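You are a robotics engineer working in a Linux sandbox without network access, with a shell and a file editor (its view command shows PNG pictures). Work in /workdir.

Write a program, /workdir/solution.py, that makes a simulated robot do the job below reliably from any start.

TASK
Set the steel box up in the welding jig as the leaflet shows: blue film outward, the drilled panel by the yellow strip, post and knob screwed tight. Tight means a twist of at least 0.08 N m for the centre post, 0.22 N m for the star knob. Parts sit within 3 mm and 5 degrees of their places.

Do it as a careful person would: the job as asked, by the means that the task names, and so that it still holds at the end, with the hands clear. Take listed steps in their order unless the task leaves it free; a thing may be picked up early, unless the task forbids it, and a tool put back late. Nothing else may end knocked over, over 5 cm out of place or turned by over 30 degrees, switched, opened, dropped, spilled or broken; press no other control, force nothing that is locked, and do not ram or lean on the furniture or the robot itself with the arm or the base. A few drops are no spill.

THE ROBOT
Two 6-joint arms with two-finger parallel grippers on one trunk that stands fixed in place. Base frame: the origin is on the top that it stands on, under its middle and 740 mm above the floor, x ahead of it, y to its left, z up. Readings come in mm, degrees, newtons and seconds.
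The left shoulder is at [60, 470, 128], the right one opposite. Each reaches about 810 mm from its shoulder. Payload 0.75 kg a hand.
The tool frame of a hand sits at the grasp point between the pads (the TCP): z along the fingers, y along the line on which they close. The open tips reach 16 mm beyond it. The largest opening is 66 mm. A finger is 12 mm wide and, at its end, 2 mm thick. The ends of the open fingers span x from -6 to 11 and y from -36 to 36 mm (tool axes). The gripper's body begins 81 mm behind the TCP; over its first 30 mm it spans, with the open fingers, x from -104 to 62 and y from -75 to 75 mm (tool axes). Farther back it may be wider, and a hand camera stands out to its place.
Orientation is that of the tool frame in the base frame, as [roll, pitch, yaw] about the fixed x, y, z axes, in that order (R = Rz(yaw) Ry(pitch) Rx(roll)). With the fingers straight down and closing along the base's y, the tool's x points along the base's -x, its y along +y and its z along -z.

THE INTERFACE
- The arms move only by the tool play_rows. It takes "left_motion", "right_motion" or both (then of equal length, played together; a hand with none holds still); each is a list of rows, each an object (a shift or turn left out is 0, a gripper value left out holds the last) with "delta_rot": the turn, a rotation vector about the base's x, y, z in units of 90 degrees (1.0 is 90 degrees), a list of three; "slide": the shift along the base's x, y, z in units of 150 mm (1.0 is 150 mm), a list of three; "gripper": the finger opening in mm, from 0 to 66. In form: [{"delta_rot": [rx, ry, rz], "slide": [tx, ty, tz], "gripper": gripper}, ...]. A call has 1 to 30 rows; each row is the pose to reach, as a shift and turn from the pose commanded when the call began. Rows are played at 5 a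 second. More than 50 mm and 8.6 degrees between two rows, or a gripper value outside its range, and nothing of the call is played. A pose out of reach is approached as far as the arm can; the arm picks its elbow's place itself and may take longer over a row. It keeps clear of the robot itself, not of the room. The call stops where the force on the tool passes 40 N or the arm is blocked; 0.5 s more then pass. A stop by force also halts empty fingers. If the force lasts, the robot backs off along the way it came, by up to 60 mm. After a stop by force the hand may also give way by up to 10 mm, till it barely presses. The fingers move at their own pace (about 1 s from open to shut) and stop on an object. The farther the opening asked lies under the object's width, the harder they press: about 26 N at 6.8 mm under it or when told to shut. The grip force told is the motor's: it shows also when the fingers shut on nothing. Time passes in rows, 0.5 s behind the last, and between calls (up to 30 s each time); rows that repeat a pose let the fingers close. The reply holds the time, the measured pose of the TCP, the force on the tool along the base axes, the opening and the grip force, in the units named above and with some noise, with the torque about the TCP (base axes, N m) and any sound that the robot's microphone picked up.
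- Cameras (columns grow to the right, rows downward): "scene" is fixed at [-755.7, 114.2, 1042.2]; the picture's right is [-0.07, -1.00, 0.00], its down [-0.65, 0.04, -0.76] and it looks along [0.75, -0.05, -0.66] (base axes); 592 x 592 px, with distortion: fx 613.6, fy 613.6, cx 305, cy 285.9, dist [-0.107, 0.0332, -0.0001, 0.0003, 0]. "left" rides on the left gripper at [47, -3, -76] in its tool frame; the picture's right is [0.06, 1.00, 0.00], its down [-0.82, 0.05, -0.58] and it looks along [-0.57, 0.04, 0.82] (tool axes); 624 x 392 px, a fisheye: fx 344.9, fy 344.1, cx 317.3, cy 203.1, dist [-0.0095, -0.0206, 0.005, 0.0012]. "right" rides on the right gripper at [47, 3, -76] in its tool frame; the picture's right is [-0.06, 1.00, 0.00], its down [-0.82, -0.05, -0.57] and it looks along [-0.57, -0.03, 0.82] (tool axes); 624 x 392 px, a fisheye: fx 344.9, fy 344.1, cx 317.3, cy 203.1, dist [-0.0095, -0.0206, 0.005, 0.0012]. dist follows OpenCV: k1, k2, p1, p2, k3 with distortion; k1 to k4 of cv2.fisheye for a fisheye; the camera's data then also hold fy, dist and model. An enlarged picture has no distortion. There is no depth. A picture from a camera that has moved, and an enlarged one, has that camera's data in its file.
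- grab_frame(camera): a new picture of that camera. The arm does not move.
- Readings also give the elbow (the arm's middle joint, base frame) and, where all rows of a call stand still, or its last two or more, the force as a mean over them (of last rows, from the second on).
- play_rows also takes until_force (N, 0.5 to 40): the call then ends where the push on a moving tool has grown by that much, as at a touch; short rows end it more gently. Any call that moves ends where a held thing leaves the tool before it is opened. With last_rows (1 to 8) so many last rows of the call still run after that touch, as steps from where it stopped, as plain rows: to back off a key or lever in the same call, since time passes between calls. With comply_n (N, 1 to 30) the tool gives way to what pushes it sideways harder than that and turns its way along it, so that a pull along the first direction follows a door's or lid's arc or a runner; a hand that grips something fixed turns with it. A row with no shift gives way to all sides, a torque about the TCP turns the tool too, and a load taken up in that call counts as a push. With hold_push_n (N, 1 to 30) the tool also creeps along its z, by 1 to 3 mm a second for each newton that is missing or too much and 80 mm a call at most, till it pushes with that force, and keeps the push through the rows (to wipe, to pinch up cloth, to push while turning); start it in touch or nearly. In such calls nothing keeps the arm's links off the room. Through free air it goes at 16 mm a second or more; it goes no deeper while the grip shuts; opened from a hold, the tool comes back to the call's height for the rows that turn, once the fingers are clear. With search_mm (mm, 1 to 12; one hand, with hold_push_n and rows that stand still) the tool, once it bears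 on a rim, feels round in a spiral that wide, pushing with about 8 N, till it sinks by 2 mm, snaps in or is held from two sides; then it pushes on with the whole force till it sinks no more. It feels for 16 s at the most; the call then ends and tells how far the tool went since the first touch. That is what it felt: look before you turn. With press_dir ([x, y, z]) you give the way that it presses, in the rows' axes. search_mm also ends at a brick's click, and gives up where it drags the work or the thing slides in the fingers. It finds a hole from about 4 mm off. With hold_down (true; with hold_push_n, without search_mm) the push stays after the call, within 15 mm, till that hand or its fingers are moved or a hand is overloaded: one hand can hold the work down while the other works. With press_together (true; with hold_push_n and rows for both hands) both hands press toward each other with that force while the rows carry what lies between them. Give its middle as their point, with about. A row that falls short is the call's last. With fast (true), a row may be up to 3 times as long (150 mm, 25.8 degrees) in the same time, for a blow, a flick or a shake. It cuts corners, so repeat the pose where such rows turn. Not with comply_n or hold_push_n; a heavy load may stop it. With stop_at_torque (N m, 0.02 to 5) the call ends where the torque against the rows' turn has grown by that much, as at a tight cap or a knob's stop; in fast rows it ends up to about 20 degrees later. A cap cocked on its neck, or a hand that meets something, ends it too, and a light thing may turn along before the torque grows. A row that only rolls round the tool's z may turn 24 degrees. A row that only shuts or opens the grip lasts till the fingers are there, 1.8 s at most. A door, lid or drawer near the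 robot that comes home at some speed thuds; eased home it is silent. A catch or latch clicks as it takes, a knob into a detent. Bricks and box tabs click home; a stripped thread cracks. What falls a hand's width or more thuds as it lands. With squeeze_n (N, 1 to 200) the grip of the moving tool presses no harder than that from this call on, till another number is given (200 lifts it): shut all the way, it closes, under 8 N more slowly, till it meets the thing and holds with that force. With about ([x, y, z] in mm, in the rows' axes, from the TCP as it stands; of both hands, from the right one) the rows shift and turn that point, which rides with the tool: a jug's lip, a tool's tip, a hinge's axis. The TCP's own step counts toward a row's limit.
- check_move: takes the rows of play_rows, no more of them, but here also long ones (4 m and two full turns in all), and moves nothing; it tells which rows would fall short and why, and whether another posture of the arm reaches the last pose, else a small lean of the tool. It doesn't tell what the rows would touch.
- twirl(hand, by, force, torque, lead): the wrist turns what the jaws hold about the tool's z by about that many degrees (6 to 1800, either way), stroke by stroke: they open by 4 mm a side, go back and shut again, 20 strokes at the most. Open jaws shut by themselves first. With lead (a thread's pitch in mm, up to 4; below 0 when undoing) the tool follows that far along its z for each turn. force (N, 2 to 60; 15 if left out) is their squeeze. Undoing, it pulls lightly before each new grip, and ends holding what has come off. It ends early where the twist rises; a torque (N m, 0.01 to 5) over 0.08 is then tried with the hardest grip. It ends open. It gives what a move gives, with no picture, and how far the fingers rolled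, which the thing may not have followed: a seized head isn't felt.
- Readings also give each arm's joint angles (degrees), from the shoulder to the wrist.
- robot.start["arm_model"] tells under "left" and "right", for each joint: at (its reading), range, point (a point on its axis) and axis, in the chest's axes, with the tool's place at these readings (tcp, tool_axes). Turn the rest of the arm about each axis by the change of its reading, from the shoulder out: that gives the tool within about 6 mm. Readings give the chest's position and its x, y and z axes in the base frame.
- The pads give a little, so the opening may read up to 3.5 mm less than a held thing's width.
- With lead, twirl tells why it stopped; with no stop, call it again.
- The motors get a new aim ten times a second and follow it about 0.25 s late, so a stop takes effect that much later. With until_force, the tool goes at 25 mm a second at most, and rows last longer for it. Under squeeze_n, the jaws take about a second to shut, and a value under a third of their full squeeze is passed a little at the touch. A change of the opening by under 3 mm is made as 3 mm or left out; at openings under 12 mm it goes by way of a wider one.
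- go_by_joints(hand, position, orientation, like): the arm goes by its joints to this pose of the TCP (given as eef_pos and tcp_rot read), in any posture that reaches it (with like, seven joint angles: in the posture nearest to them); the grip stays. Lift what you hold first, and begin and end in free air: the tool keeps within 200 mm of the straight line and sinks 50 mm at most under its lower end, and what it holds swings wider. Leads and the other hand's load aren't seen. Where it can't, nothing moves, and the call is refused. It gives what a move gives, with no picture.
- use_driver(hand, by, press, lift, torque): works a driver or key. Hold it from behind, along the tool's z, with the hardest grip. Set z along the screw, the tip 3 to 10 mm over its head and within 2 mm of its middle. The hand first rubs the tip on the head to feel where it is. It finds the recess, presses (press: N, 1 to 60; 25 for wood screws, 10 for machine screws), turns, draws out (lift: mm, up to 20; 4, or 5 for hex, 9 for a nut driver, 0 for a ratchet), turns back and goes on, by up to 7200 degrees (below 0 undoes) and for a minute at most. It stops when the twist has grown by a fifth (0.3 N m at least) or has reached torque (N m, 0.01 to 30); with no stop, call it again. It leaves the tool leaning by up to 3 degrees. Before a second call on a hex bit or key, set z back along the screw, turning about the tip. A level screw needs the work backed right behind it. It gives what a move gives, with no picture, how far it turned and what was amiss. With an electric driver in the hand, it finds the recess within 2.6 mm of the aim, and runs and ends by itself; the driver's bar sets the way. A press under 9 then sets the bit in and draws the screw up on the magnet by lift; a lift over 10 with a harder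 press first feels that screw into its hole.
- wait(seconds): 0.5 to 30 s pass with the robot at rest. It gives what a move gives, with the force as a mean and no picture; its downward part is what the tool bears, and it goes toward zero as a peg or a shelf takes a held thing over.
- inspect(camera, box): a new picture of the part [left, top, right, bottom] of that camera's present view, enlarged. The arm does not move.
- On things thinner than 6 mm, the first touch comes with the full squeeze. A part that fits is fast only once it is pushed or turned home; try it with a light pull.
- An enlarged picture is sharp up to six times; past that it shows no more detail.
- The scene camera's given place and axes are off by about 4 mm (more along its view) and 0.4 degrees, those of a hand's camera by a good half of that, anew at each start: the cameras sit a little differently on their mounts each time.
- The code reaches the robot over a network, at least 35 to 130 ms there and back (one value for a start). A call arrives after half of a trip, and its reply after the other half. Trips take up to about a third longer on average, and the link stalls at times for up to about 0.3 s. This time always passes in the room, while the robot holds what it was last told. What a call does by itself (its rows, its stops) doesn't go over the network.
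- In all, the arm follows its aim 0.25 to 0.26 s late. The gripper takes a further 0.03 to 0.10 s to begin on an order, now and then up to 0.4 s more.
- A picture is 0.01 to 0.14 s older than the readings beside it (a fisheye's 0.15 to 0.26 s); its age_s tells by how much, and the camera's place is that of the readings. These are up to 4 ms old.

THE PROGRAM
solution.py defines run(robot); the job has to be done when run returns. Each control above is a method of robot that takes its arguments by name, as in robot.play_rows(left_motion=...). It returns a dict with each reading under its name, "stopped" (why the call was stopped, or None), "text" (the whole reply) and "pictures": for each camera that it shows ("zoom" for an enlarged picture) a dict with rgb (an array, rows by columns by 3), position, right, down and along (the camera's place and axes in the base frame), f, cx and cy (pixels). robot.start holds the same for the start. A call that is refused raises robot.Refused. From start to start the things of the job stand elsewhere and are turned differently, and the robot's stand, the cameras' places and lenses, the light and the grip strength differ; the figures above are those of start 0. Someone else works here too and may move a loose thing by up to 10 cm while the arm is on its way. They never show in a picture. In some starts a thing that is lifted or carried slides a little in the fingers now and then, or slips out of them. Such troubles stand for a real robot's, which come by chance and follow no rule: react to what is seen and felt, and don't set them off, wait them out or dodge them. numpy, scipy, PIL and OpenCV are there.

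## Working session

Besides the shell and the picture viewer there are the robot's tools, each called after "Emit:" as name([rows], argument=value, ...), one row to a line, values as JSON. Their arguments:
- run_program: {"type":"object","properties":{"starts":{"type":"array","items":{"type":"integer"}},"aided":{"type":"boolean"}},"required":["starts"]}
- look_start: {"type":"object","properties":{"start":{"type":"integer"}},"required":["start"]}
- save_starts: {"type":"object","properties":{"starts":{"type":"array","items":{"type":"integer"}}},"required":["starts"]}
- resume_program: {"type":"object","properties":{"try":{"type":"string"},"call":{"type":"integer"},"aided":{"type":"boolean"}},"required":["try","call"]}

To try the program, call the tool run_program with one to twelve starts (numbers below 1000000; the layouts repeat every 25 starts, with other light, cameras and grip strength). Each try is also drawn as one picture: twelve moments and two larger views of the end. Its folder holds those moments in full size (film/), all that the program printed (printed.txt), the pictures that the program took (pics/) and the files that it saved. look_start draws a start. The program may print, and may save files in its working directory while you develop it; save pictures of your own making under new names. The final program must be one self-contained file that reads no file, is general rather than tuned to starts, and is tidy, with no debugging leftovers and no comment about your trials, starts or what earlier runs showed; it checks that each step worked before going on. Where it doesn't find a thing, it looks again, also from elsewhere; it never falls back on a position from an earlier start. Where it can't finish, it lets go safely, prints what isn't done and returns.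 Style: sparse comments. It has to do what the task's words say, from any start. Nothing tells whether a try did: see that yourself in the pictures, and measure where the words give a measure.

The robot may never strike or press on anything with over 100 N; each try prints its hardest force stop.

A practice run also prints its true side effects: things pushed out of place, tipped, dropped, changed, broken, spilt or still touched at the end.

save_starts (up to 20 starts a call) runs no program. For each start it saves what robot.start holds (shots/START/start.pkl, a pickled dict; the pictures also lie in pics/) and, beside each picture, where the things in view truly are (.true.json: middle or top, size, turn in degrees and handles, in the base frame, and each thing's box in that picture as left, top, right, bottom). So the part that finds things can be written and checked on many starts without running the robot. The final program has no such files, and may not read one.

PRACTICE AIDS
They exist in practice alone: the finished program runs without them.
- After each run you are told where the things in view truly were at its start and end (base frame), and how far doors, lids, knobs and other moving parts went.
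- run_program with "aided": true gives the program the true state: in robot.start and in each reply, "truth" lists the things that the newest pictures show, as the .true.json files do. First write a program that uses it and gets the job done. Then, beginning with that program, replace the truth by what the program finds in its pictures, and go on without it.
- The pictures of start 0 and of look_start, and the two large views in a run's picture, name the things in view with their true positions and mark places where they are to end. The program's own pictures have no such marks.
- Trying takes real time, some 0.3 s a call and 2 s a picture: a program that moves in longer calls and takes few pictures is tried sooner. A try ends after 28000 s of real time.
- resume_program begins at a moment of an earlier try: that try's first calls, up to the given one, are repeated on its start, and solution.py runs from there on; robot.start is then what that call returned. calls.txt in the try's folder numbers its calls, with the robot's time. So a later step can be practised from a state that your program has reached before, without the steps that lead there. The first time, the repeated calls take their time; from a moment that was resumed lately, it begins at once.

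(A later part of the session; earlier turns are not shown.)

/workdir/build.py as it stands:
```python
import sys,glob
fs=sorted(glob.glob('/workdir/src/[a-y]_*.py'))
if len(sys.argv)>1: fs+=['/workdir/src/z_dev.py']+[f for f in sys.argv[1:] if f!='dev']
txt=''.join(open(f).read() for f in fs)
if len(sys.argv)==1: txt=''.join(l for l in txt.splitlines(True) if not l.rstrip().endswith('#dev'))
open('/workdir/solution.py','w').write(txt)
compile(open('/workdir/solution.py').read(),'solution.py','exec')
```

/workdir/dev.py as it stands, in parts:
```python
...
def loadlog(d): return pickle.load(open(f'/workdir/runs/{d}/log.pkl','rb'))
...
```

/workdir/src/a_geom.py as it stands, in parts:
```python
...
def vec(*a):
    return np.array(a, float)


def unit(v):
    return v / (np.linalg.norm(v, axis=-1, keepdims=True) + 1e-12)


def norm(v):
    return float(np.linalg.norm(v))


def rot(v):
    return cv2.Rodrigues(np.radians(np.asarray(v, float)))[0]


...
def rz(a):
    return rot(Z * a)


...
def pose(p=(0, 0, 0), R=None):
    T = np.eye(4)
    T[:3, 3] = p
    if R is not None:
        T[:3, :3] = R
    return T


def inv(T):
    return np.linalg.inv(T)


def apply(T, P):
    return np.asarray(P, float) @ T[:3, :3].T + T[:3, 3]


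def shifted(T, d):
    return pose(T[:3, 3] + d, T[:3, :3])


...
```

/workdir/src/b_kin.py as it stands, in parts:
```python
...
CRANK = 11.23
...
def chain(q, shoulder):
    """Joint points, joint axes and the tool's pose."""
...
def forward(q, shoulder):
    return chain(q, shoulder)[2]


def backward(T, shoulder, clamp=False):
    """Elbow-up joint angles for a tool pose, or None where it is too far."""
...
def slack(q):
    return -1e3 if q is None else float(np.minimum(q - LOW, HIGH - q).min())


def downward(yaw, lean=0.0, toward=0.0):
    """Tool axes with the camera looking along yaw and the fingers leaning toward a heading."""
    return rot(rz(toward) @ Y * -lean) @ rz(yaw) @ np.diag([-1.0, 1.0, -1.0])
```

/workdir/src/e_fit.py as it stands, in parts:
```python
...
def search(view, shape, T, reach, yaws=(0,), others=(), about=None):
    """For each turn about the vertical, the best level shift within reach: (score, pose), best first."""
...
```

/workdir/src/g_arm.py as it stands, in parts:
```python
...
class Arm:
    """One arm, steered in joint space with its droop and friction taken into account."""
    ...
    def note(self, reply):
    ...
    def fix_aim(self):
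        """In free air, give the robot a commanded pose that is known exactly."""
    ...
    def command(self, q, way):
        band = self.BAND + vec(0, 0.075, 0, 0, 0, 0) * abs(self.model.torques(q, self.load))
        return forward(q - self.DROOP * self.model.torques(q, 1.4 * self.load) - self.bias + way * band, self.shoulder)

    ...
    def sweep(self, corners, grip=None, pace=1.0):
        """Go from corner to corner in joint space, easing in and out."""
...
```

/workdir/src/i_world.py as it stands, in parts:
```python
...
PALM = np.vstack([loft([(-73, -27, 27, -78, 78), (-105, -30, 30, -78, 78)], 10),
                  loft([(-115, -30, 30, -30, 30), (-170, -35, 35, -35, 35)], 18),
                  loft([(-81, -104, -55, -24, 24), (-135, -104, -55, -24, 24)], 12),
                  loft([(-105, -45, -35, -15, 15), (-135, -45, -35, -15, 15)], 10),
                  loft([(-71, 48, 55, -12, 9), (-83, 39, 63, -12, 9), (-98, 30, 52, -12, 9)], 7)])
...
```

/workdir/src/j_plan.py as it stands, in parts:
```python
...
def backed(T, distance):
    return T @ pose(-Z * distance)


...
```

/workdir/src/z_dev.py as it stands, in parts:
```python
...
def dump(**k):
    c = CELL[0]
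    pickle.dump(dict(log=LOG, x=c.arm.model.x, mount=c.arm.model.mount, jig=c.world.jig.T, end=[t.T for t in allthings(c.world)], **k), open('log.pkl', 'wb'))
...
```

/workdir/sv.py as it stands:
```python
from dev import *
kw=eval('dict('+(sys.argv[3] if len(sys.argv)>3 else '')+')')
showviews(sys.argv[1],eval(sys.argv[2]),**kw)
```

```bash
cd /workdir && awk '$1>=380 && $1<=640 || /TRUTH/' runs/030_start18/say.txt | grep -v creep | cut -c1-260 | sed -n '3,90p'
```

```text
   TRUTH purge ring [315.0 251.0 23.0] y-88 t0
   TRUTH slotted block [376.0 313.0 30.0] y136 t0
382 v39 anchor 0.90 526 [-0.4 -0.1 0.1 -0.2 0.2 -0.1]
382 v39 in hand slotted block 0.94 169 [0.0 0.0 0.0 0.1 -0.0 0.0]
382 v39 at gate 16 0 0 [-0.2 0.3 0.7 0.0 -0.1 -0.0]
386 v40 anchor 0.84 337 [-0.2 -0.1 -0.0 -0.2 0.1 -0.1]
386 v40 in hand slotted block 0.95 157 [-0.1 -0.1 -0.1 0.0 -0.1 0.1]
386 v40 landed -0.70 [0.6 0.3 -0.5 -0.0 -0.3 0.4]
   TRUTH slotted block [252.0 189.0 30.0] y-45 t0
390 v41 anchor 0.84 804 [-0.3 -0.1 -0.1 -0.2 0.1 -0.0]
390 v41 check slotted block 0.87 159 [0.6 0.2 -0.3 -0.1 0.1 0.1] loose 0.87 159 [0.7 0.2 -0.8 -0.2 0.0 0.1]
390 v41 MOUNTED slotted block
390 v41 plan slotted block(115,310,12.4 t0 y121) cost 3.5 width 18 opening 34 lean 30  [-64.3 14.4 124.4 0.2 73.0 -0.7]
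390 v41 go 1
393 v42 review slotted block(115,310,12.4 t0 y121) 0.91 189 [0.5 -1.0 0.8 -0.2 0.0 -0.3]
400 v42 at grip [0.2 -0.0 -0.0 0.4 -0.3 -0.2]
401 v42 gripped 17.20 [0.4 0.5 0.5 0.5 -0.3 -0.4]
403 v42 lifted [0.3 0.8 -0.5 0.4 0.1 0.1] 17.20
403 v42 go 3
405 v42 REPLY stopped in row 5 (left hand): the held thing left the tool; the commanded pose is now the measured one stopped in row 5 (left hand): the held thing left the tool; the commanded pose is now the measured one
405 v42 TROUBLE the arm was stopped on its way
407 v42 recover 28.00 False
411 v42 plan slotted block(272,22,12.1 t0 y123) cost 3.6 width 18 opening 34 lean 30  [-65.1 31.2 97.8 13.6 23.3 -14.0]
411 v42 go 1
   TRUTH slotted block [121.0 301.0 14.0] y-61 t0
415 v43 review slotted block(272,22,12.1 t0 y123) 0.93 273 [-0.2 -0.9 0.3 -0.1 0.1 -0.0]
415 v43 review cover(198,-187,11.2 t0 y74) 0.71 110 [4.2 1.7 3.3 -0.1 0.4 0.1]
422 v43 at grip [-0.1 0.1 0.1 0.1 0.2 0.3]
424 v43 gripped 17.20 [0.3 0.5 -0.0 0.3 0.0 0.1]
425 v43 lifted [0.7 -0.9 0.5 -0.1 -0.1 -0.3] 17.20
425 v43 go 3
432 v44 anchor 0.72 329 [0.2 0.3 -0.1 -0.1 -0.1 -0.3]
432 v44 in hand slotted block 0.92 222 [0.0 0.1 -0.2 0.2 -0.2 0.0]
433 v44 REPLY stopped in row 3 (left hand): the held thing left the tool; the commanded pose is now the measured one stopped in row 3 (left hand): the held thing left the tool; the commanded pose is now the measured one
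434 v45 anchor 0.71 300 [0.4 0.3 0.3 -0.1 -0.1 -0.2]
434 v45 in hand slotted block 0.27 39 [-7.0 2.2 2.8 -0.8 12.1 -3.6]
434 v45 TROUBLE the slotted block does not show in the fingers
438 v45 recover 28.00 False
   TRUTH slotted block [280.0 279.0 37.0] y-143 t24
442 v46 anchor 0.76 635 [0.2 0.2 -0.4 -0.1 -0.0 -0.3]
442 v46 check slotted block 0.08 13 [-0.1 0.4 0.0 -0.0 0.0 -0.0] loose 0.18 24 [1.2 0.9 -3.3 -0.4 -0.5 2.6]
442 v46 go 3
451 v47 anchor 0.84 1485 [0.2 0.0 -0.5 -0.0 0.0 0.0]
451 v47 check slotted block 0.19 60 [0.0 0.9 -0.1 -0.0 -0.0 0.1] loose 0.38 127 [-2.7 5.7 -2.2 3.7 -1.3 -1.8]
451 v47 go 1
456 v48 anchor 0.85 1554 [-0.3 0.0 -0.2 -0.1 -0.1 -0.0]
456 v48 check slotted block 0.20 59 [-0.9 1.6 -0.1 -0.1 -0.0 -0.0] loose 0.45 140 [-4.6 5.4 0.5 0.9 4.7 -3.4]
456 v48 TROUBLE not in place slotted block
456 v48 go 1
458 v49 go 1
460 v50 go 1
464 v51 found slotted block(283,276,22.7 t174 y-143)
464 v51 found slotted block(125,298,12.5 t0 y119)
464 v51 plan slotted block(283,276,22.7 t174 y-143) cost 6.4 width 56 opening 66 lean 31  [-36.4 -1.2 140.0 -29.4 14.1 -130.7]
464 v51 go 1
478 v52 review slotted block(283,276,22.7 t174 y-143) 0.61 97 [-0.0 -0.0 1.8 -6.1 2.0 1.5]
478 v52 found slotted block(286,270,25.1 t142 y-144)
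478 v52 plan slotted block(286,270,25.1 t142 y-144) cost 3.5 width 56 opening 66 lean 22  [-37.1 2.2 133.0 -12.6 25.4 -147.5]
478 v52 go 1
492 v53 review slotted block(286,270,25.1 t142 y-144) 0.69 86 [-0.1 -3.3 -0.4 -30.1 0.9 -0.6]
492 v53 review slotted block(125,298,12.5 t0 y119) 0.77 72 [0.9 0.8 0.8 0.2 0.0 0.2]
492 v53 plan slotted block(284,274,24.6 t172 y-144) cost 7.2 width 56 opening 66 lean 60  [-23.6 9.0 154.9 -139.7 47.4 170.3]
492 v53 go 2
504 v54 review slotted block(284,274,24.6 t172 y-144) 0.62 56 [2.2 2.7 6.4 51.5 -10.5 -8.9]
504 v54 review leaflet(535,2,131.0 t0 y-131) 0.95 63 [1.7 -0.8 3.7 -0.1 0.1 -0.4]
504 v54 plan slotted block(289,268,24.7 t120 y-131) cost 4.3 width 56 opening 66 lean 22  [-44.2 2.9 131.3 12.2 25.9 -7.7]
504 v54 go 2
517 v55 review slotted block(289,268,24.7 t120 y-131) 0.65 91 [-2.4 1.4 3.4 0.3 4.4 6.5]
517 v55 review leaflet(533,1,134.7 t0 y-132) 0.21 14 [9.8 137.9 -4.1 0.0 -0.0 0.7]
517 v55 plan slotted block(292,268,21.9 t120 y-138) cost 4.6 width 56 opening 66 lean 29  [-43.8 -1.2 137.5 16.3 16.1 -3.4]
517 v55 go 1
528 v56 review slotted block(292,268,21.9 t120 y-138) 0.77 107 [2.1 -19.3 18.0 -11.0 -130.5 -116.7]
528 v56 review leaflet(533,1,134.7 t0 y-132) 0.54 62 [32.8 467.4 -1.4 -0.1 -0.2 1.7]
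528 v56 plan slotted block(293,262,25.0 t143 y36) cost 4.4 width 56 opening 66 lean 7  [-40.8 10.1 119.8 0.4 44.4 17.6]
528 v56 go 1
539 v57 review slotted block(293,262,25.0 t143 y36) 0.51 90 [0.9 -29.5 5.0 -38.4 0.1 0.0]
539 v57 go 1
546 v58 go 1
550 v59 go 1
556 v60 found slotted block(281,278,28.3 t180 y-144)
556 v60 plan slotted block(281,278,28.3 t180 y-144) cost 6.6 width 56 opening 66 lean 37  [-31.9 -3.2 143.9 -69.7 14.8 -87.6]
556 v60 go 1
569 v61 review slotted block(281,278,28.3 t180 y-144) 0.63 100 [0.5 -3.0 9.1 38.4 0.1 0.1]
569 v61 plan slotted block(288,268,22.3 t141 y-144) cost 3.9 width 56 opening 66 lean 23  [-37.1 2.9 133.4 -14.5 23.6 -145.8]
569 v61 go 1
580 v62 review slotted block(288,268,22.3 t141 y-144) 0.64 79 [0.1 -3.6 -3.8 -38.6 -0.0 0.1]
580 v62 review slotted block(124,299,13.3 t0 y119) 0.76 71 [-0.8 -0.1 0.5 0.1 0.0 0.1]
580 v62 TROUBLE the slotted block is not where it was seen
```

```bash
cd /workdir && awk '$1>580 && $1<=760 || /TRUTH slot/' runs/030_start18/say.txt | grep -v "creep\|anchor\|go [0-9]" | cut -c1-200 | sed -n '4,60p'; python3 sv.py 030_start18 "[46,47,52,53,56,61]" "size=420,cols=3,box=(150,0,330,330),plain=True"
```

```text
   TRUTH slotted block [280.0 279.0 37.0] y-143 t24
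585 v62 plan slotted block(125,298,13.8 t1 y119) cost 3.5 width 18 opening 34 lean 29  [-63.9 16.5 121.1 0.9 74.2 0.9]
592 v63 review slotted block(125,298,13.8 t1 y119) 0.93 193 [0.4 -1.3 -0.4 -0.3 -0.0 -0.6]
598 v63 at grip [0.4 0.2 -0.6 0.8 0.0 -0.1]
600 v63 gripped 17.20 [0.3 0.3 -0.5 0.8 0.0 -0.1]
601 v63 lifted [0.2 0.3 -0.5 0.3 0.1 -0.0] 17.20
607 v64 in hand slotted block 0.96 174 [-0.2 -0.1 -0.1 -0.6 -0.1 -0.1]
617 v65 in hand slotted block 0.94 170 [0.1 0.1 0.0 -0.0 0.1 0.0]
617 v65 at gate 16 0 0 [0.2 0.3 -0.2 0.3 -0.1 0.3]
621 v66 in hand slotted block 0.98 162 [-0.1 0.0 -0.1 -0.0 -0.0 -0.0]
621 v66 landed 0.40 [0.0 -0.7 0.6 -1.5 -0.6 0.0]
   TRUTH slotted block [359.0 207.0 30.0] y45 t0
626 v67 check slotted block 0.99 180 [-0.1 0.0 -0.4 -0.0 0.1 -0.0] loose 1.00 182 [-0.0 0.1 -0.9 0.2 0.2 -0.1]
626 v67 MOUNTED slotted block
626 v67 plan slotted block(283,275,24.4 t180 y-144) cost 6.7 width 56 opening 66 lean 37  [-32.4 -1.6 143.5 -73.6 14.2 -83.8]
633 v68 review slotted block(283,275,24.4 t180 y-144) 0.61 97 [-0.3 1.2 4.1 38.5 0.0 -0.1]
633 v68 found slotted block(288,269,24.3 t140 y-143)
633 v68 plan slotted block(288,269,24.3 t140 y-143) cost 3.7 width 56 opening 66 lean 17  [-42.3 2.9 127.9 4.5 33.2 12.6]
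651 v69 review slotted block(288,269,24.3 t140 y-143) 0.60 74 [0.7 -3.5 8.3 -1.6 3.7 -1.8]
651 v69 found slotted block(294,258,32.4 t87 y32)
671 v70 review slotted block(294,258,32.4 t87 y32) 0.42 61 [1.8 3.7 23.1 130.4 6.5 -1.8]
671 v70 found slotted block(284,278,27.9 t160 y-142)
671 v70 plan slotted block(284,278,27.9 t160 y-142) cost 6.0 width 41 opening 57 lean 31  [-17.9 13.2 121.4 -36.2 58.0 -21.3]
685 v71 review slotted block(284,278,27.9 t160 y-142) 0.74 124 [2.0 -2.7 8.4 21.1 9.6 -2.5]
685 v71 plan slotted block(287,269,22.7 t142 y-144) cost 3.8 width 56 opening 66 lean 23  [-37.7 1.1 132.1 -11.4 26.5 30.6]
698 v72 review slotted block(287,269,22.7 t142 y-144) 0.62 95 [-0.9 -1.5 -7.3 -10.2 1.1 0.0]
698 v72 review leaflet(533,1,134.7 t0 y-132) 0.27 23 [5.5 98.7 -3.2 0.0 0.0 -1.6]
709 v72 at grip [-0.2 -0.8 0.6 -0.1 -0.1 0.2]
711 v72 gripped 55.20 [-0.4 -1.0 0.6 -0.2 -0.1 0.2]
712 v72 lifted [0.7 0.4 -0.6 0.2 0.2 0.1] 55.20
716 v73 in hand slotted block 0.56 60 [0.1 0.4 0.4 -1.0 0.1 -0.6]
725 v73 plan slotted block(331,479,15.9 t180 y150) cost 5.6 width 56 opening 66 lean 37  [19.2 28.2 107.9 -22.0 77.1 -25.5]
   TRUTH slotted block [332.0 497.0 14.0] y151 t0
734 v74 review slotted block(331,479,15.9 t180 y150) 0.62 171 [0.9 -9.1 30.6 -180.0 0.1 -0.7]
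734 v74 plan slotted block(326,472,13.2 t0 y150) cost 3.3 width 18 opening 34 lean 30  [19.0 -0.3 140.2 -48.4 30.5 94.1]
741 v75 review slotted block(326,472,13.2 t0 y150) 0.61 178 [-1.3 -0.9 0.1 -0.2 0.2 -0.0]
741 v75 found slotted block(339,492,13.2 t0 y-30)
741 v75 plan slotted block(339,492,13.2 t0 y-30) cost 3.5 width 18 opening 34 lean 30  [18.8 -0.1 140.1 -48.9 30.2 94.6]
747 v76 review slotted block(339,492,13.2 t0 y-30) 0.95 276 [0.0 -0.0 -0.0 0.1 -0.0 -0.0]
755 v76 at grip [0.3 -0.2 0.6 0.3 -0.4 0.3]
757 v76 gripped 17.20 [-0.2 0.3 0.1 0.5 -0.3 0.2]
758 v76 lifted [0.5 0.8 0.2 0.1 -0.0 0.2] 17.20
   TRUTH slotted block [270.0 295.0 30.0] y-135 t0
```

View /tmp/a.png

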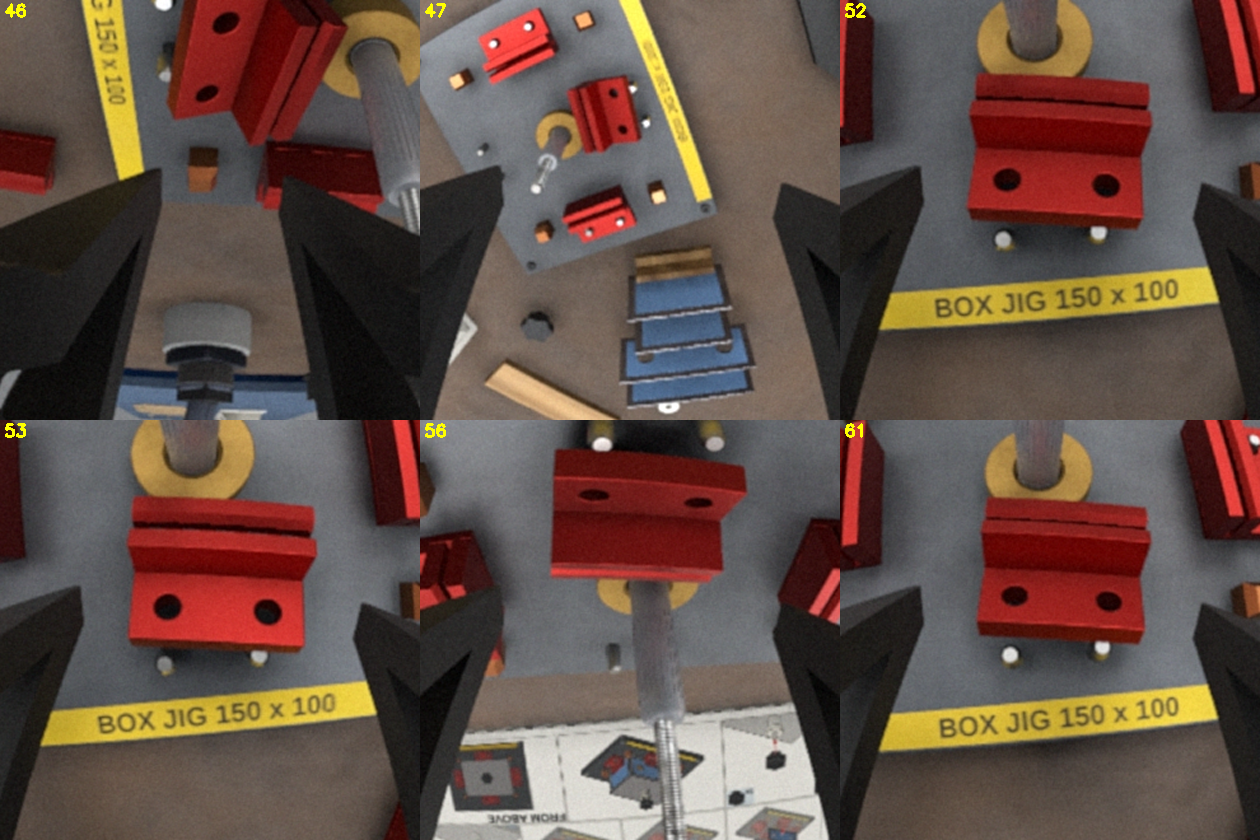

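```bash
cd /workdir && python3 - <<'E'
from dev import *
L=loadlog('030_start6')
for e in L['log']:
    if e['kind']=='move' and (284<e['t']<296 or 508<e['t']<512):
        print(round(e['t'],1),e['q'],e['goal'],e.get('rows'),[l for l in e['text'].splitlines() if 'reach' in l or 'short' in l])
E
sed -n 112,118p runs/030_start6/say.txt; python3 sv.py 030_start6 "[29,17]" "size=624,cols=2"
```

```text
285.3 [-33.14  19.34 105.36 -34.35  70.45 119.83] [-33.12  19.49 105.37 -34.33  70.26 119.77] 5 []
290.8 [-55.75 -15.03 150.49 -54.22  53.96 118.56] [-55.71 -15.52 150.55 -54.07  54.   118.42] 17 []
292.2 [-60.86  -8.83 152.09 -62.55  47.28 125.09] [-63.26  -5.67 152.31 -67.1   44.9  129.75] 4 ["left hand out of reach, approached as far as the arm can: row 3 (row 3: the arm would meet the robot's body; short by 11.0 mm and 0.0 degrees)"]
293.0 [-60.8   -8.73 152.05 -62.49  47.36 125.13] [-63.83  -5.1  152.34 -68.04  44.41 130.41] 3 ["left hand out of reach, approached as far as the arm can: row 1 (row 1: the arm would meet the robot's body; short by 9.0 mm and 1.0 degrees)"]
294.3 [-54.81 -13.68 151.49 -54.91  53.72 121.6 ] [-54.81 -13.73 151.22 -55.16  53.47 120.77] 4 []
508.8 [-54.92 -15.5  150.7  -54.36  54.89 119.11] [-55.11 -15.44 150.53 -54.48  54.66 119.46] 4 []
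509.9 [-58.92 -10.17 151.88 -60.39  49.66 124.17] [-62.61  -5.29 152.52 -67.83  45.39 131.15] 4 ["left hand out of reach, approached as far as the arm can: row 2 (row 2: the arm would meet the robot's body; short by 4.0 mm and 0.0 degrees)"]
510.6 [-59.17 -10.09 151.95 -60.65  49.43 124.33] [-63.19  -4.73 152.54 -68.77  44.9  131.81] 3 ["left hand out of reach, approached as far as the arm can: row 1 (row 1: the arm would meet the robot's body; short by 11.0 mm and 1.0 degrees)"]
285 v28 plan slotted block(-4,228,12.7 t0 y134) cost 5.9 width 56 opening 66 lean 45  [-69.9 1.8 152.5 -80.0 39.7 139.2]
285 v28 go 3
291 v29 review slotted block(-4,228,12.7 t0 y134) 0.98 181 [0.0 0.8 1.9 0.2 0.1 -0.4]
292 v29 REPLY None 
293 v29 REPLY None 
293 v29 TROUBLE the arm was stopped
293 v29 recover 65.50 False
```

View /tmp/a.png

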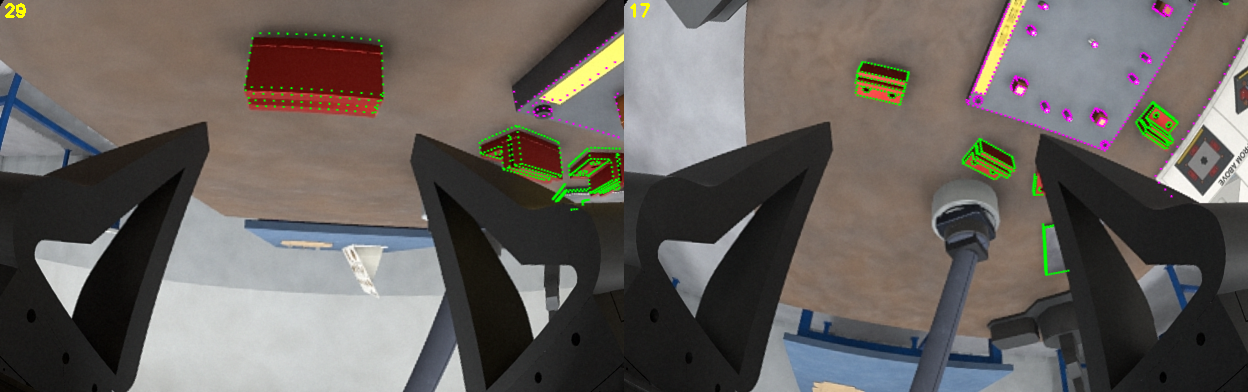

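```bash
cd /workdir && grep -h "CHECK" runs/0[23]*/say.txt | cut -c1-420 | awk '!s[$0]++' | tail -22; python3 - <<'E'
from dev import *
sh=vec(60,470,128)
def seg(P,a,b):
    t=np.clip((P-a)@(b-a)/((b-a)@(b-a)),0,1); return np.linalg.norm(P-a-t[:,None]*(b-a),axis=1)
def rep(q):
    pts,_,T=chain(q,sh); P=apply(T,PALM); d=seg(P,sh*(1,1,0),sh); d2=seg(P,sh,pts[2])
    print(q,'base %.0f at'%d.min(),PALM[d.argmin()],'upper %.0f at'%d2.min(),PALM[d2.argmin()],'wrist',pts[3]-sh*(1,1,0),'%.0f'%norm(pts[3]-sh))
a=vec(-55.71,-15.52,150.55,-54.07,54.,118.42); b=vec(-69.9,1.8,152.5,-80.0,39.7,139.2)
for s in np.linspace(0,1,6): rep(a+(b-a)*s)
rep(vec(-60.8,-8.73,152.05,-62.49,47.36,125.13)); rep(vec(-59.17,-10.09,151.95,-60.65,49.43,124.33))
rep(vec(-75.4,-1.8,150.1,-67.4,33.4,-58.3)); rep(vec(-62.6,8.2,154.3,-87.3,49.0,155.4)); rep(vec(-23.6,9.0,154.9,-139.7,47.4,170.3))
E
```

```text
511 v48 CHECK left hand would fall short: row 19, 20, 21, 22, 23, 24, 25, 26, 27, 28 (row 19: the arm would meet the robot's body; short by 3.0 mm and 0.0 degrees; no clear posture reaches the last pose from here; it does with the tool turned by [13.0, 7.0, -1.0] degrees about the base axes) [-53.3 -19.0 137.1 -2.2 63.7 100.2] [-53.5 -10.4 143.1 -2.4 49.2 100.3]
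476 v47 CHECK left hand would fall short: row 20, 21, 22, 23, 24, 25, 26, 27, 28 (row 20: the arm would meet the robot's body; short by 3.0 mm and 0.0 degrees; no clear posture reaches the last pose from here; it does with the tool turned by [13.0, 7.0, 0.0] degrees about the base axes) [-54.0 -19.1 137.1 -1.7 63.8 99.3] [-54.0 -10.5 143.1 -1.7 49.2 99.3]
422 v42 CHECK left hand would fall short: row 20, 21, 22, 23, 24, 25, 26, 27, 28 (row 20: the arm would meet the robot's body; short by 3.0 mm and 0.0 degrees; no clear posture reaches the last pose from here; it does with the tool turned by [13.0, 7.0, -1.0] degrees about the base axes) [-53.1 -19.2 137.0 -2.1 64.0 100.0] [-53.2 -10.7 143.0 -2.2 49.5 100.2]
435 v44 CHECK left hand would fall short: row 28 (row 28: the arm would meet the robot's body; short by 6.0 mm and 0.0 degrees; no clear posture reaches the last pose from here; it does with the tool turned by [-11.0, 9.0, 5.0] degrees about the base axes) [-51.6 9.5 98.0 -5.4 72.4 85.1] [-48.0 -6.2 118.6 13.6 91.5 -141.4] [-48.0 0.4 125.8 13.9 78.1 -144.7] [-44.1 5.6 133.6 17.2 64.9 -146.4]
413 v42 CHECK left hand would fall short: row 21, 22, 23, 24, 25, 26, 27 (row 21: the arm would meet the robot's body; short by 9.0 mm and 1.0 degrees; no clear posture reaches the last pose from here; it does with the tool turned by [7.0, 6.0, -12.0] degrees about the base axes) [-45.6 -31.3 137.7 -49.9 82.6 103.3] [-45.6 -9.2 152.8 -60.4 60.8 135.3] [-62.6 8.2 154.3 -87.3 49.0 155.4]
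490 v52 CHECK left hand would fall short: row 24, 25, 26, 27, 28 (row 24: the arm would meet the robot's body; short by 8.0 mm and 0.0 degrees; another posture of the arm reaches the last pose) [-56.4 34.1 65.3 2.7 96.2 -11.4] [-64.3 -29.4 136.6 -35.6 66.5 -94.0] [-64.3 -18.1 147.7 -44.8 49.3 -77.0] [-75.4 -1.8 150.1 -67.4 33.4 -58.3]
490 v52 CHECK left hand would fall short: row 18, 19, 20, 21, 22, 23, 24, 25, 26, 27 (row 18: the arm would meet the robot's body; short by 21.0 mm and 1.0 degrees; no clear posture reaches the last pose from here; it does with the tool turned by [6.0, 5.0, -13.0] degrees about the base axes) [-37.0 -33.8 126.9 -56.8 99.4 97.6] [-37.0 0.5 154.5 -64.2 66.5 151.2] [-56.0 17.5 155.3 -91.3 58.4 169.8]
[-55.71 -15.52 150.55 -54.07  54.   118.42] base 76 at [  30.  -78. -105.] upper 77 at [  30.  -78. -105.] wrist [  73.34 -107.56  210.45] 154
[-58.55 -12.06 150.94 -59.26  51.14 122.58] base 84 at [  30.  -78. -105.] upper 86 at [  30.  -78. -105.] wrist [  69.6  -113.8   201.09] 152
[-61.39  -8.59 151.33 -64.44  48.28 126.73] base 91 at [  30.  -78. -105.] upper 95 at [  30.  -78. -105.] wrist [  65.1  -119.34  191.65] 150
[-64.22  -5.13 151.72 -69.63  45.42 130.89] base 97 at [  30.  -78. -105.] upper 103 at [  35.  -35. -170.] wrist [  59.94 -124.13  182.19] 148
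[-67.06  -1.66 152.11 -74.81  42.56 135.04] base 102 at [  30.  -78. -105.] upper 104 at [  35.  -35. -170.] wrist [  54.21 -128.09  172.75] 146
[-69.9   1.8 152.5 -80.   39.7 139.2] base 105 at [  35.  -35. -170.] upper 105 at [  35.  -35. -170.] wrist [  48.01 -131.2   163.38] 144
[-60.8   -8.73 152.05 -62.49  47.36 125.13] base 86 at [  30.  -78. -105.] upper 90 at [  30.  -78. -105.] wrist [  64.78 -115.91  189.71] 146
[-59.17 -10.09 151.95 -60.65  49.43 124.33] base 83 at [  30.  -78. -105.] upper 86 at [  30.  -78. -105.] wrist [  67.49 -113.08  193.17] 147
[-75.4  -1.8 150.1 -67.4  33.4 -58.3] base 109 at [-104.   24. -135.] upper 112 at [ -35.   35. -170.] wrist [  37.31 -143.25  178.46] 156
[-62.6   8.2 154.3 -87.3  49.  155.4] base 99 at [  30.  -78. -105.] upper 103 at [  35.  -35. -170.] wrist [  61.59 -118.82  144.61] 135
[ -23.6    9.   154.9 -139.7   47.4  170.3] base 124 at [  35.  -35. -170.] upper 128 at [  35.  -35. -170.] wrist [120.08 -52.46 141.85] 132
```

```bash
cd /workdir && awk '{print}' runs/030_start6/calls.txt | sed -n 1,3p; grep -n " 29[0-4]\.\| 28[5-9]\." runs/030_start6/calls.txt | head -20; ls exp*
```

```text
1 4.4 s play_rows
2 5.2 s go_by_joints
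3 5.2 s grab_frame
174:174 285.3 s play_rows
175:175 285.4 s grab_frame
176:176 286.8 s check_move
177:177 290.8 s play_rows
178:178 290.8 s grab_frame
179:179 292.2 s play_rows
180:180 293.0 s play_rows
181:181 294.3 s play_rows
exp1.py
exp2.py
exp3.py
exp4.py
exp5.py
exp_lib.py
explore_lib.py
```

```bash
cd /workdir && cat > exp6.py <<'E'

def run(robot):
    import re
    arm = Arm(robot, "left"); arm.fix_aim()
    def check(path):
        rows = arm.rows([forward(q, arm.shoulder) for q in path])
        return robot.check_move(left_motion=rows)["text"]
    b = vec(-69.9, 1.8, 152.5, -80.0, 39.7, 139.2)
    print(arm.q, arm.opening)
    for n in (1, 7, 25):
        print(n, check(np.linspace(arm.q, b, n + 1)[1:])[:300])
    arm.sweep([vec(-45, -20, 135, -40, 70, 100), vec(-40, 10, 90, 0, 80, 0)], 66)
    rng = np.random.default_rng(1); out = []
    while len(out) < 500:
        r, h = rng.uniform(130, 300), rng.uniform(-115, -10)
        T = pose(arm.shoulder * (1, 1, 0) + rz(h) @ X * r + Z * rng.uniform(15, 45), downward(rng.uniform(0, 360), rng.uniform(0, 60), rng.uniform(0, 360)))
        q = backward(T, arm.shoulder)
        if slack(q) < 0 or q[2] < 132 or apply(T, PALM)[:, 2].min() < 5: continue
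        up = backward(backed(T, 110), arm.shoulder)
        if slack(up) < 0 or abs(up - q).max() > 90: continue
        mid = vec(up[0], 0, 100, up[3], 70, up[5])
        path = list(np.linspace(arm.q, mid, 6)[1:]) + list(np.linspace(mid, up, 6)[1:]) + [backward(backed(T, d), arm.shoulder) for d in range(100, -1, -10)]
        try: out.append((np.array(path), check(path)))
        except robot.Refused as e: print(e)
    pickle.dump(out, open('guard.pkl', 'wb'))
E
python3 build.py dev exp6.py
```

```text
(no output)
```

Emit:
resume_program(try="030_start6", call=178)

```text
start 6: the program ran to its end; ended at 320 s after 505 calls; force stops 0; side effects: none; picture: runs/031_start6/film.png
truly, at the start (base frame, mm): slotted block middle [0.0, 231.0, 14.0], turned -45.0 degrees; drilled side panel middle [422.0, 399.0, 45.0], turned -38.0 degrees; slotted block middle [318.0, 20.0, 14.0], turned 129.0 degrees; short side panel middle [394.0, 362.0, 45.0], turned -38.0 degrees; slotted block middle [66.0, 64.0, 14.0], turned -60.0 degrees; long side panel middle [451.0, 435.0, 45.0], turned -38.0 degrees; slotted block middle [134.0, -9.0, 14.0], turned -112.0 degrees; short side panel middle [366.0, 326.0, 45.0], turned -38.0 degrees; purge ring middle [733.0, 383.0, 7.0], turned -113.0 degrees; top cover middle [135.0, -196.0, 15.0], turned 78.0 degrees; thrust washer middle [490.0, 551.0, 5.0], turned -117.0 degrees; centre post middle [625.0, 359.0, 70.0], turned -148.0 degrees; star knob middle [453.0, 203.0, 12.0], turned 14.0 degrees; panel rack middle [408.0, 380.0, 14.0], turned -128.0 degrees; leaflet middle [521.0, -5.0, 133.0], turned -133.0 degrees; peg board middle [561.0, 320.0, 12.0], turned -148.0 degrees
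truly, at the end (base frame, mm): slotted block middle [0.0, 231.0, 14.0], turned -45.0 degrees; drilled side panel middle [422.0, 399.0, 45.0], turned -38.0 degrees; slotted block middle [318.0, 20.0, 14.0], turned 129.0 degrees; short side panel middle [394.0, 362.0, 45.0], turned -38.0 degrees; slotted block middle [66.0, 64.0, 14.0], turned -60.0 degrees; long side panel middle [451.0, 435.0, 45.0], turned -38.0 degrees; slotted block middle [134.0, -9.0, 14.0], turned -112.0 degrees; short side panel middle [366.0, 326.0, 45.0], turned -38.0 degrees; purge ring middle [245.0, 180.0, 23.0], turned 125.0 degrees; top cover middle [135.0, -196.0, 15.0], turned 78.0 degrees; thrust washer middle [490.0, 551.0, 5.0], turned -117.0 degrees; centre post middle [244.0, 180.0, 74.0], turned 81.0 degrees; star knob middle [453.0, 203.0, 12.0], turned 14.0 degrees; panel rack middle [408.0, 380.0, 14.0], turned -128.0 degrees; peg board middle [561.0, 320.0, 12.0], turned -148.0 degrees; leaflet middle [521.0, -5.0, 133.0], turned -133.0 degrees
[-55.84 -14.87 150.47 -54.21  53.82 118.5 ] 65.5
1 every row is in reach
7 every row is in reach
25 every row is in reach
```

```bash
cd /workdir && cat > t49.py <<'E'
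from dev import *
import re
sh=vec(60,470,128)
D=pickle.load(open('runs/031_start6/guard.pkl','rb'))
ok=[];bad=[]
for path,t in D:
    m=re.search(r'\(row (\d+): ([^;]*); short by ([\d.]+) mm and ([\d.]+)',t)
    if not m: ok+=list(path[9:]); continue
    k=int(m[1])-1
    if 'body' not in m[2]: print(m[2]); continue
    ok+=list(path[9:k])
    if k>9: 
        s=1-min(1,float(m[3])/10); bad.append(path[k-1]+(path[k]-path[k-1])*s)
ok=np.array(ok);bad=np.array(bad); print(len(ok),len(bad))
def feats(q):
    pts,_,T=chain(q,sh); b=apply(inv(T),sh); 
    return T,pts
if __name__=='__main__':
  for q in bad[np.argsort(bad[:,2])][::5]:
    T,pts=feats(q); P=apply(T,PALM); d=np.linalg.norm(P[:,:2]-sh[:2],axis=1); i=d.argmin()
    print(q.round(),'r %.0f z %.0f'%(d[i],P[i,2]),PALM[i].round(),'wrist r %.0f z %.0f'%(norm(pts[3,:2]-sh[:2]),pts[3,2]))
E
python3 t49.py
```

```text
4824 177
[ -2.   4. 127. -20.  86. 124.] r 113 z 185 [-27. -78. -73.] wrist r 249 z 240
[-43.  -4. 130.  -2.  73. -53.] r 107 z 163 [ 27.  78. -73.] wrist r 222 z 257
[ 12.  -8. 132. -21.  84. -34.] r 84 z 177 [ 27.  78. -73.] wrist r 206 z 265
[-59.  -1. 132. -11.  71. -45.] r 100 z 145 [ 27.  78. -73.] wrist r 221 z 235
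[ -64.   -4.  133.    6.   68. -121.] r 96 z 147 [-27.  78. -73.] wrist r 211 z 245
[-72. -18. 134.  10.  74.  86.] r 77 z 175 [-18. -78. -73.] wrist r 175 z 288
[-53.  -6. 134.  18.  67.  69.] r 99 z 143 [  0. -78. -73.] wrist r 202 z 247
[-51.  -8. 135. -25.  81. -73.] r 74 z 164 [-27.  78. -73.] wrist r 196 z 250
[-49. -19. 136.   1.  67.  61.] r 80 z 161 [ 27. -78. -73.] wrist r 170 z 281
[-25.  -6. 136. -17.  61. 102.] r 100 z 123 [ 27. -78. -73.] wrist r 196 z 240
[-13. -28. 137.  -2.  71.  75.] r 58 z 207 [  30.  -78. -105.] wrist r 142 z 301
[-60. -21. 137.   4.  66.  92.] r 77 z 157 [-18. -78. -73.] wrist r 160 z 282
[-66. -29. 137.  -1.  70.  91.] r 61 z 204 [   0.  -78. -105.] wrist r 136 z 301
[-33.   7. 138. -43.  69. -18.] r 101 z 104 [ 27.  78. -73.] wrist r 208 z 187
[-47. -14. 139. -11.  59. -31.] r 100 z 125 [ 27.  78. -73.] wrist r 174 z 253
[-73. -28. 139.  -2.  67.  86.] r 61 z 192 [  10.  -78. -105.] wrist r 136 z 290
[-28. -34. 139.  -6.  69. -40.] r 61 z 197 [  30.   78. -105.] wrist r 117 z 302
[ -26.    1.  140.  -21.   66. -152.] r 54 z 132 [-104.    0.  -81.] wrist r 195 z 203
[ 53. -13. 140. -32.  83. 127.] r 58 z 153 [ 18. -78. -73.] wrist r 171 z 246
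[-67. -10. 141.  14.  57. -53.] r 101 z 158 [  30.   78. -105.] wrist r 173 z 235
[ -53.   -2.  141.  -56.   58. -106.] r 88 z 133 [-104.   24. -135.] wrist r 186 z 207
[-42. -15. 141.  10.  49. -72.] r 90 z 146 [  30.   78. -105.] wrist r 164 z 245
[-75. -14. 142. -18.  51. -49.] r 84 z 143 [  30.   78. -105.] wrist r 162 z 241
[-46. -34. 142.   6.  59.  78.] r 59 z 177 [  10.  -78. -105.] wrist r 115 z 286
[ -53.  -41.  143.   14.   74. -100.] r 24 z 196 [  10.   78. -105.] wrist r 92 z 299
[-12. -18. 143.  -1.  54. -32.] r 98 z 150 [  30.   78. -105.] wrist r 151 z 247
[-26.  -9. 143. -29.  68. -93.] r 67 z 166 [ -30.   78. -105.] wrist r 167 z 222
[   8.   -5.  144.  -46.   71. -118.] r 51 z 151 [-104.   24. -113.] wrist r 171 z 208
[-53. -15. 145. -40.  63. -26.] r 70 z 145 [  30.   78. -105.] wrist r 152 z 231
[-28. -10. 145.  15.  47. -41.] r 98 z 98 [ 63.   9. -83.] wrist r 159 z 216
[   5.  -14.  146.  -24.   55. -138.] r 40 z 123 [-104.   24.  -92.] wrist r 151 z 225
[-12.   9. 146. -57.  68.  67.] r 102 z 84 [ 63.   9. -83.] wrist r 174 z 157
[-13. -12. 147. -35.  55.  83.] r 82 z 145 [  30.  -78. -105.] wrist r 148 z 217
[ -14.  -30.  148.  -25.   55. -136.] r 25 z 165 [-104.   24. -135.] wrist r 113 z 252
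[ 34. -35. 149. -33.  70. -96.] r 44 z 107 [-104.   24.  -81.] wrist r 98 z 255
[ -54.  -38.  151.  -44.   45. -129.] r 39 z 143 [-104.   12. -135.] wrist r 89 z 253
```

```bash
cd /workdir && cat > exp6.py <<'E'

def run(robot):
    arm = Arm(robot, "left"); arm.fix_aim()
    def check(aims): return robot.check_move(left_motion=arm.rows(aims))["text"][:260]
    b = vec(-69.9, 1.8, 152.5, -80.0, 39.7, 139.2); g = vec(-63.26, -5.67, 152.31, -67.1, 44.9, 129.75)
    print(arm.q, arm.opening)
    for e in (b, g):
        path = np.linspace(arm.q, e, 8)[1:]
        print('cmd0', check([arm.command(q, 0) for q in path]))
        print('cmdway', check([arm.command(q, np.sign(e - arm.q)) for q in path]))
        for d in (3, 6, 10, -3):
            print('shift', d, check([shifted(arm.command(q, 0), d * unit((arm.shoulder - forward(q, arm.shoulder)[:3, 3]) * (1, 1, 0))) for q in path]))
        for d in (0.5, 1, 2):
            print('elbow', d, check([arm.command(q + vec(0, 0, d, 0, 0, 0), 0) for q in path]))
    path = np.linspace(arm.q, b, 8)[1:]
    r = robot.play_rows(left_motion=arm.rows([forward(q, arm.shoulder) for q in path[:5]]))
    print(r['text'][:700]); arm.note(r); print(arm.q)
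E
python3 build.py dev exp6.py
```

```text
(no output)
```

Emit:
resume_program(try="030_start6", call=178)

```text
start 6: the program ran to its end; ended at 294 s after 20 calls; force stops 0; side effects: none; picture: runs/032_start6/film.png
truly, at the start (base frame, mm): slotted block middle [0.0, 231.0, 14.0], turned -45.0 degrees; drilled side panel middle [422.0, 399.0, 45.0], turned -38.0 degrees; slotted block middle [318.0, 20.0, 14.0], turned 129.0 degrees; short side panel middle [394.0, 362.0, 45.0], turned -38.0 degrees; slotted block middle [66.0, 64.0, 14.0], turned -60.0 degrees; long side panel middle [451.0, 435.0, 45.0], turned -38.0 degrees; slotted block middle [134.0, -9.0, 14.0], turned -112.0 degrees; short side panel middle [366.0, 326.0, 45.0], turned -38.0 degrees; purge ring middle [733.0, 383.0, 7.0], turned -113.0 degrees; top cover middle [135.0, -196.0, 15.0], turned 78.0 degrees; thrust washer middle [490.0, 551.0, 5.0], turned -117.0 degrees; centre post middle [625.0, 359.0, 70.0], turned -148.0 degrees; star knob middle [453.0, 203.0, 12.0], turned 14.0 degrees; panel rack middle [408.0, 380.0, 14.0], turned -128.0 degrees; leaflet middle [521.0, -5.0, 133.0], turned -133.0 degrees; peg board middle [561.0, 320.0, 12.0], turned -148.0 degrees
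truly, at the end (base frame, mm): slotted block middle [0.0, 231.0, 14.0], turned -45.0 degrees; drilled side panel middle [422.0, 399.0, 45.0], turned -38.0 degrees; slotted block middle [318.0, 20.0, 14.0], turned 129.0 degrees; short side panel middle [394.0, 362.0, 45.0], turned -38.0 degrees; slotted block middle [66.0, 64.0, 14.0], turned -60.0 degrees; long side panel middle [451.0, 435.0, 45.0], turned -38.0 degrees; slotted block middle [134.0, -9.0, 14.0], turned -112.0 degrees; short side panel middle [366.0, 326.0, 45.0], turned -38.0 degrees; purge ring middle [245.0, 180.0, 23.0], turned 125.0 degrees; top cover middle [135.0, -196.0, 15.0], turned 78.0 degrees; centre post middle [244.0, 180.0, 74.0], turned 81.0 degrees; star knob middle [453.0, 203.0, 12.0], turned 14.0 degrees; panel rack middle [408.0, 380.0, 14.0], turned -128.0 degrees
meet the robot's body; short by 4.0 mm and 0.0 degrees; no clear posture reaches the last pose from here; it does with the tool turned by [8.0, 7.0, -10.0] degrees about the base axes)
shift 3 left hand would fall short: row 6, 7 (row 6: the arm would meet the robot's body; short by 5.0 mm and 0.0 degrees; no clear posture reaches the last pose from here; it does with the tool turned by [8.0, 7.0, -10.0] degrees about the base axes)
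shift 6 left hand would fall short: row 5, 6, 7 (row 5: the arm would meet the robot's body; short by 3.0 mm and 0.0 degrees; no clear posture reaches the last pose from here; it does with the tool turned by [8.0, 7.0, -10.0] degrees about the base axes)
shift 10 left hand would fall short: row 1, 5, 6, 7 (row 1: the arm would meet the robot's body; short by 3.0 mm and 0.0 degrees; no clear posture reaches the last pose from here; it does with the tool turned by [8.0, 7.0, -10.0] degrees about the base axes)
shift -3 every row is in reach
elbow 0.5 left hand would fall short: row 6, 7 (row 6: the arm would meet the robot's body; short by 4.0 mm and 0.0 degrees; no clear posture reaches the last pose from here; it does with the tool turned by [8.0, 7.0, -10.0] degrees about the base axes)
elbow 1 left hand would fall short: row 5, 6, 7 (row 5: the arm would meet the robot's body; short by 6.0 mm and 0.0 degrees; no clear posture reaches the last pose from here; it does with the tool turned by [8.0, 8.0, -10.0] degrees about the base axes)
elbow 2 left hand would fall short: row 1, 3, 4, 5, 6, 7 (row 1: the arm would meet the robot's body; short by 4.0 mm and 0.0 degrees; no clear posture reaches the last pose from here; it does with the tool turned by [8.0, 8.0, -10.0] degrees about the base axes)
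t: 293.9
left_eef_pos: [13.3, 253.9, 31.3]
left_tcp_rot: [-178.8, 43.3, 42.4]
left_force: [0.8, -0.7, 1.7]
left_moment: [0.08, 0.06, -0.01]
left_opening: 65.5
left_grip_force: 0.1
left_joint angles: [65.8, -14.2, 0.0, 163.1, 72.2, 43.6, -132.8]
left_elbow: [53.0, 485.0, 432.9]
right_eef_pos: [436.4, -471.1, 331.5]
right_tcp_rot: [-180.0, -0.7, 179.6]
right_force: [0.3, -0.8, -0.1]
right_moment: [0.0, 0.02, 0.02]
right_opening: 66.1
right_grip_force: 0.0
right_joint angles: [-0.2, 8.1, 0.0, 59.4, 0.0, 113.2, 0.1]
right_elbow: [161.0, -470.0, 417.1]
left joints allow a turn about the tool's z of: [0.0, -110.0]
chest position: [-0.2, -0.0, 128.1]
chest axes: [[1.0, 0.0, 0.0], [0.0, 1.0, 0.0], [
[-65.64  -2.92 151.85 -72.25  43.74 132.95]
```

```bash
cd /workdir && cat > t50.py <<'E'
from t49 import *
from scipy.optimize import differential_evolution
def seg(P,a,b):
    t=np.clip((P-a)@(b-a)/((b-a)@(b-a)),0,1); return np.linalg.norm(P-a-t[...,None]*(b-a),axis=-1)
okk=ok[ok[:,2]>122][::2]
def local(Q):
    A=[];B=[]
    for q in Q:
        T=forward(q,0*Z); P=apply(T,CORNERS2)@rz(q[0]); A.append(P); B.append(P@rot(Y*(q[1]-CRANK)))
    return np.array(A),np.array(B)
CORNERS2=PALM[::3]
Ao,Bo=local(okk);Ab,Bb=local(bad)
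def dist(x,A,B):
    return np.minimum(seg(A,vec(x[0],0,-128),vec(x[0],0,x[1])).min(1)-x[2],seg(B,vec(x[3],0,x[4]),vec(x[3],0,300)).min(1)-x[5])
def loss(x):
    do,db=dist(x,Ao,Bo),dist(x,Ab,Bb)
    return np.abs(db).mean()+8*np.maximum(-do,0).mean()
r=differential_evolution(loss,[(-30,30),(-100,60),(40,120),(-30,30),(-40,100),(20,110)],maxiter=25,popsize=8,seed=0,polish=False)
print(r.x,r.fun); do,db=dist(r.x,Ao,Bo),dist(r.x,Ab,Bb); print(np.percentile(db,[5,25,50,75,95]),np.percentile(do,[1,5,25]))
for q in (vec(-55.71,-15.52,150.55,-54.07,54.,118.42),vec(-61,-8.7,152,-62.5,47.4,125),vec(-69.9,1.8,152.5,-80.0,39.7,139.2)): print(dist(r.x,*local([q])))
i=np.argsort(-db)[:12]; print(np.c_[bad[i],db[i]].round())
i=np.argsort(do)[:12]; print(np.c_[okk[i],do[i]].round())
E
time python3 t50.py
```

```text
4824 177
[ 29.72 -96.83  88.43  28.89  91.01  81.79] 20.824967836084443
[-17.8   -0.9   12.78  24.92  34.94] [-13.31  -0.8   21.24]
[16.1]
[8.95]
[9.31]
[[-51. -31. 141. -10.  65. -16.  43.]
 [-53. -16. 133.   3.  74. -38.  40.]
 [-15.   1. 133. -18.  67. -85.  38.]
 [-42.   7. 131.  22.  72.  72.  36.]
 [-44.  -5. 133.   4.  67. 125.  36.]
 [-48. -18. 137.  22.  72.  23.  36.]
 [-28.   1. 133.   8.  64.  55.  36.]
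 [-13. -29. 137.  -1.  71.  35.  36.]
 [ -4. -21. 135.  -6.  74. -30.  35.]
 [-63. -30. 138.   0.  72. -32.  35.]
 [  5.   4. 131. -15.  78.  57.  35.]
 [-43.  -4. 130.  -2.  73. -53.  34.]]
[[  12.  -35.  142.  -33.   86. -124.  -25.]
 [ -27.  -25.  141.  -33.   80. -132.  -24.]
 [ -43.  -42.  141.  -19.   74. -169.  -24.]
 [ -23.  -26.  138.  -31.   85. -131.  -23.]
 [ -60.  -23.  141.  -19.   72. -169.  -21.]
 [ -58.  -29.  142.  -20.   70. -164.  -19.]
 [ -58.  -24.  138.  -18.   77. -169.  -19.]
 [ -55.  -25.  134.  -18.   82. -168.  -18.]
 [  46.  -38.  143.  -30.   84.  -91.  -17.]
 [ -55.  -31.  139.  -19.   75. -163.  -17.]
 [ -52.  -32.  136.  -19.   80. -162.  -17.]
 [ -58.   14.  138.   36.   66.  132.  -17.]]
real	0m52.862s
user	0m48.335s
sys	0m4.551s
```

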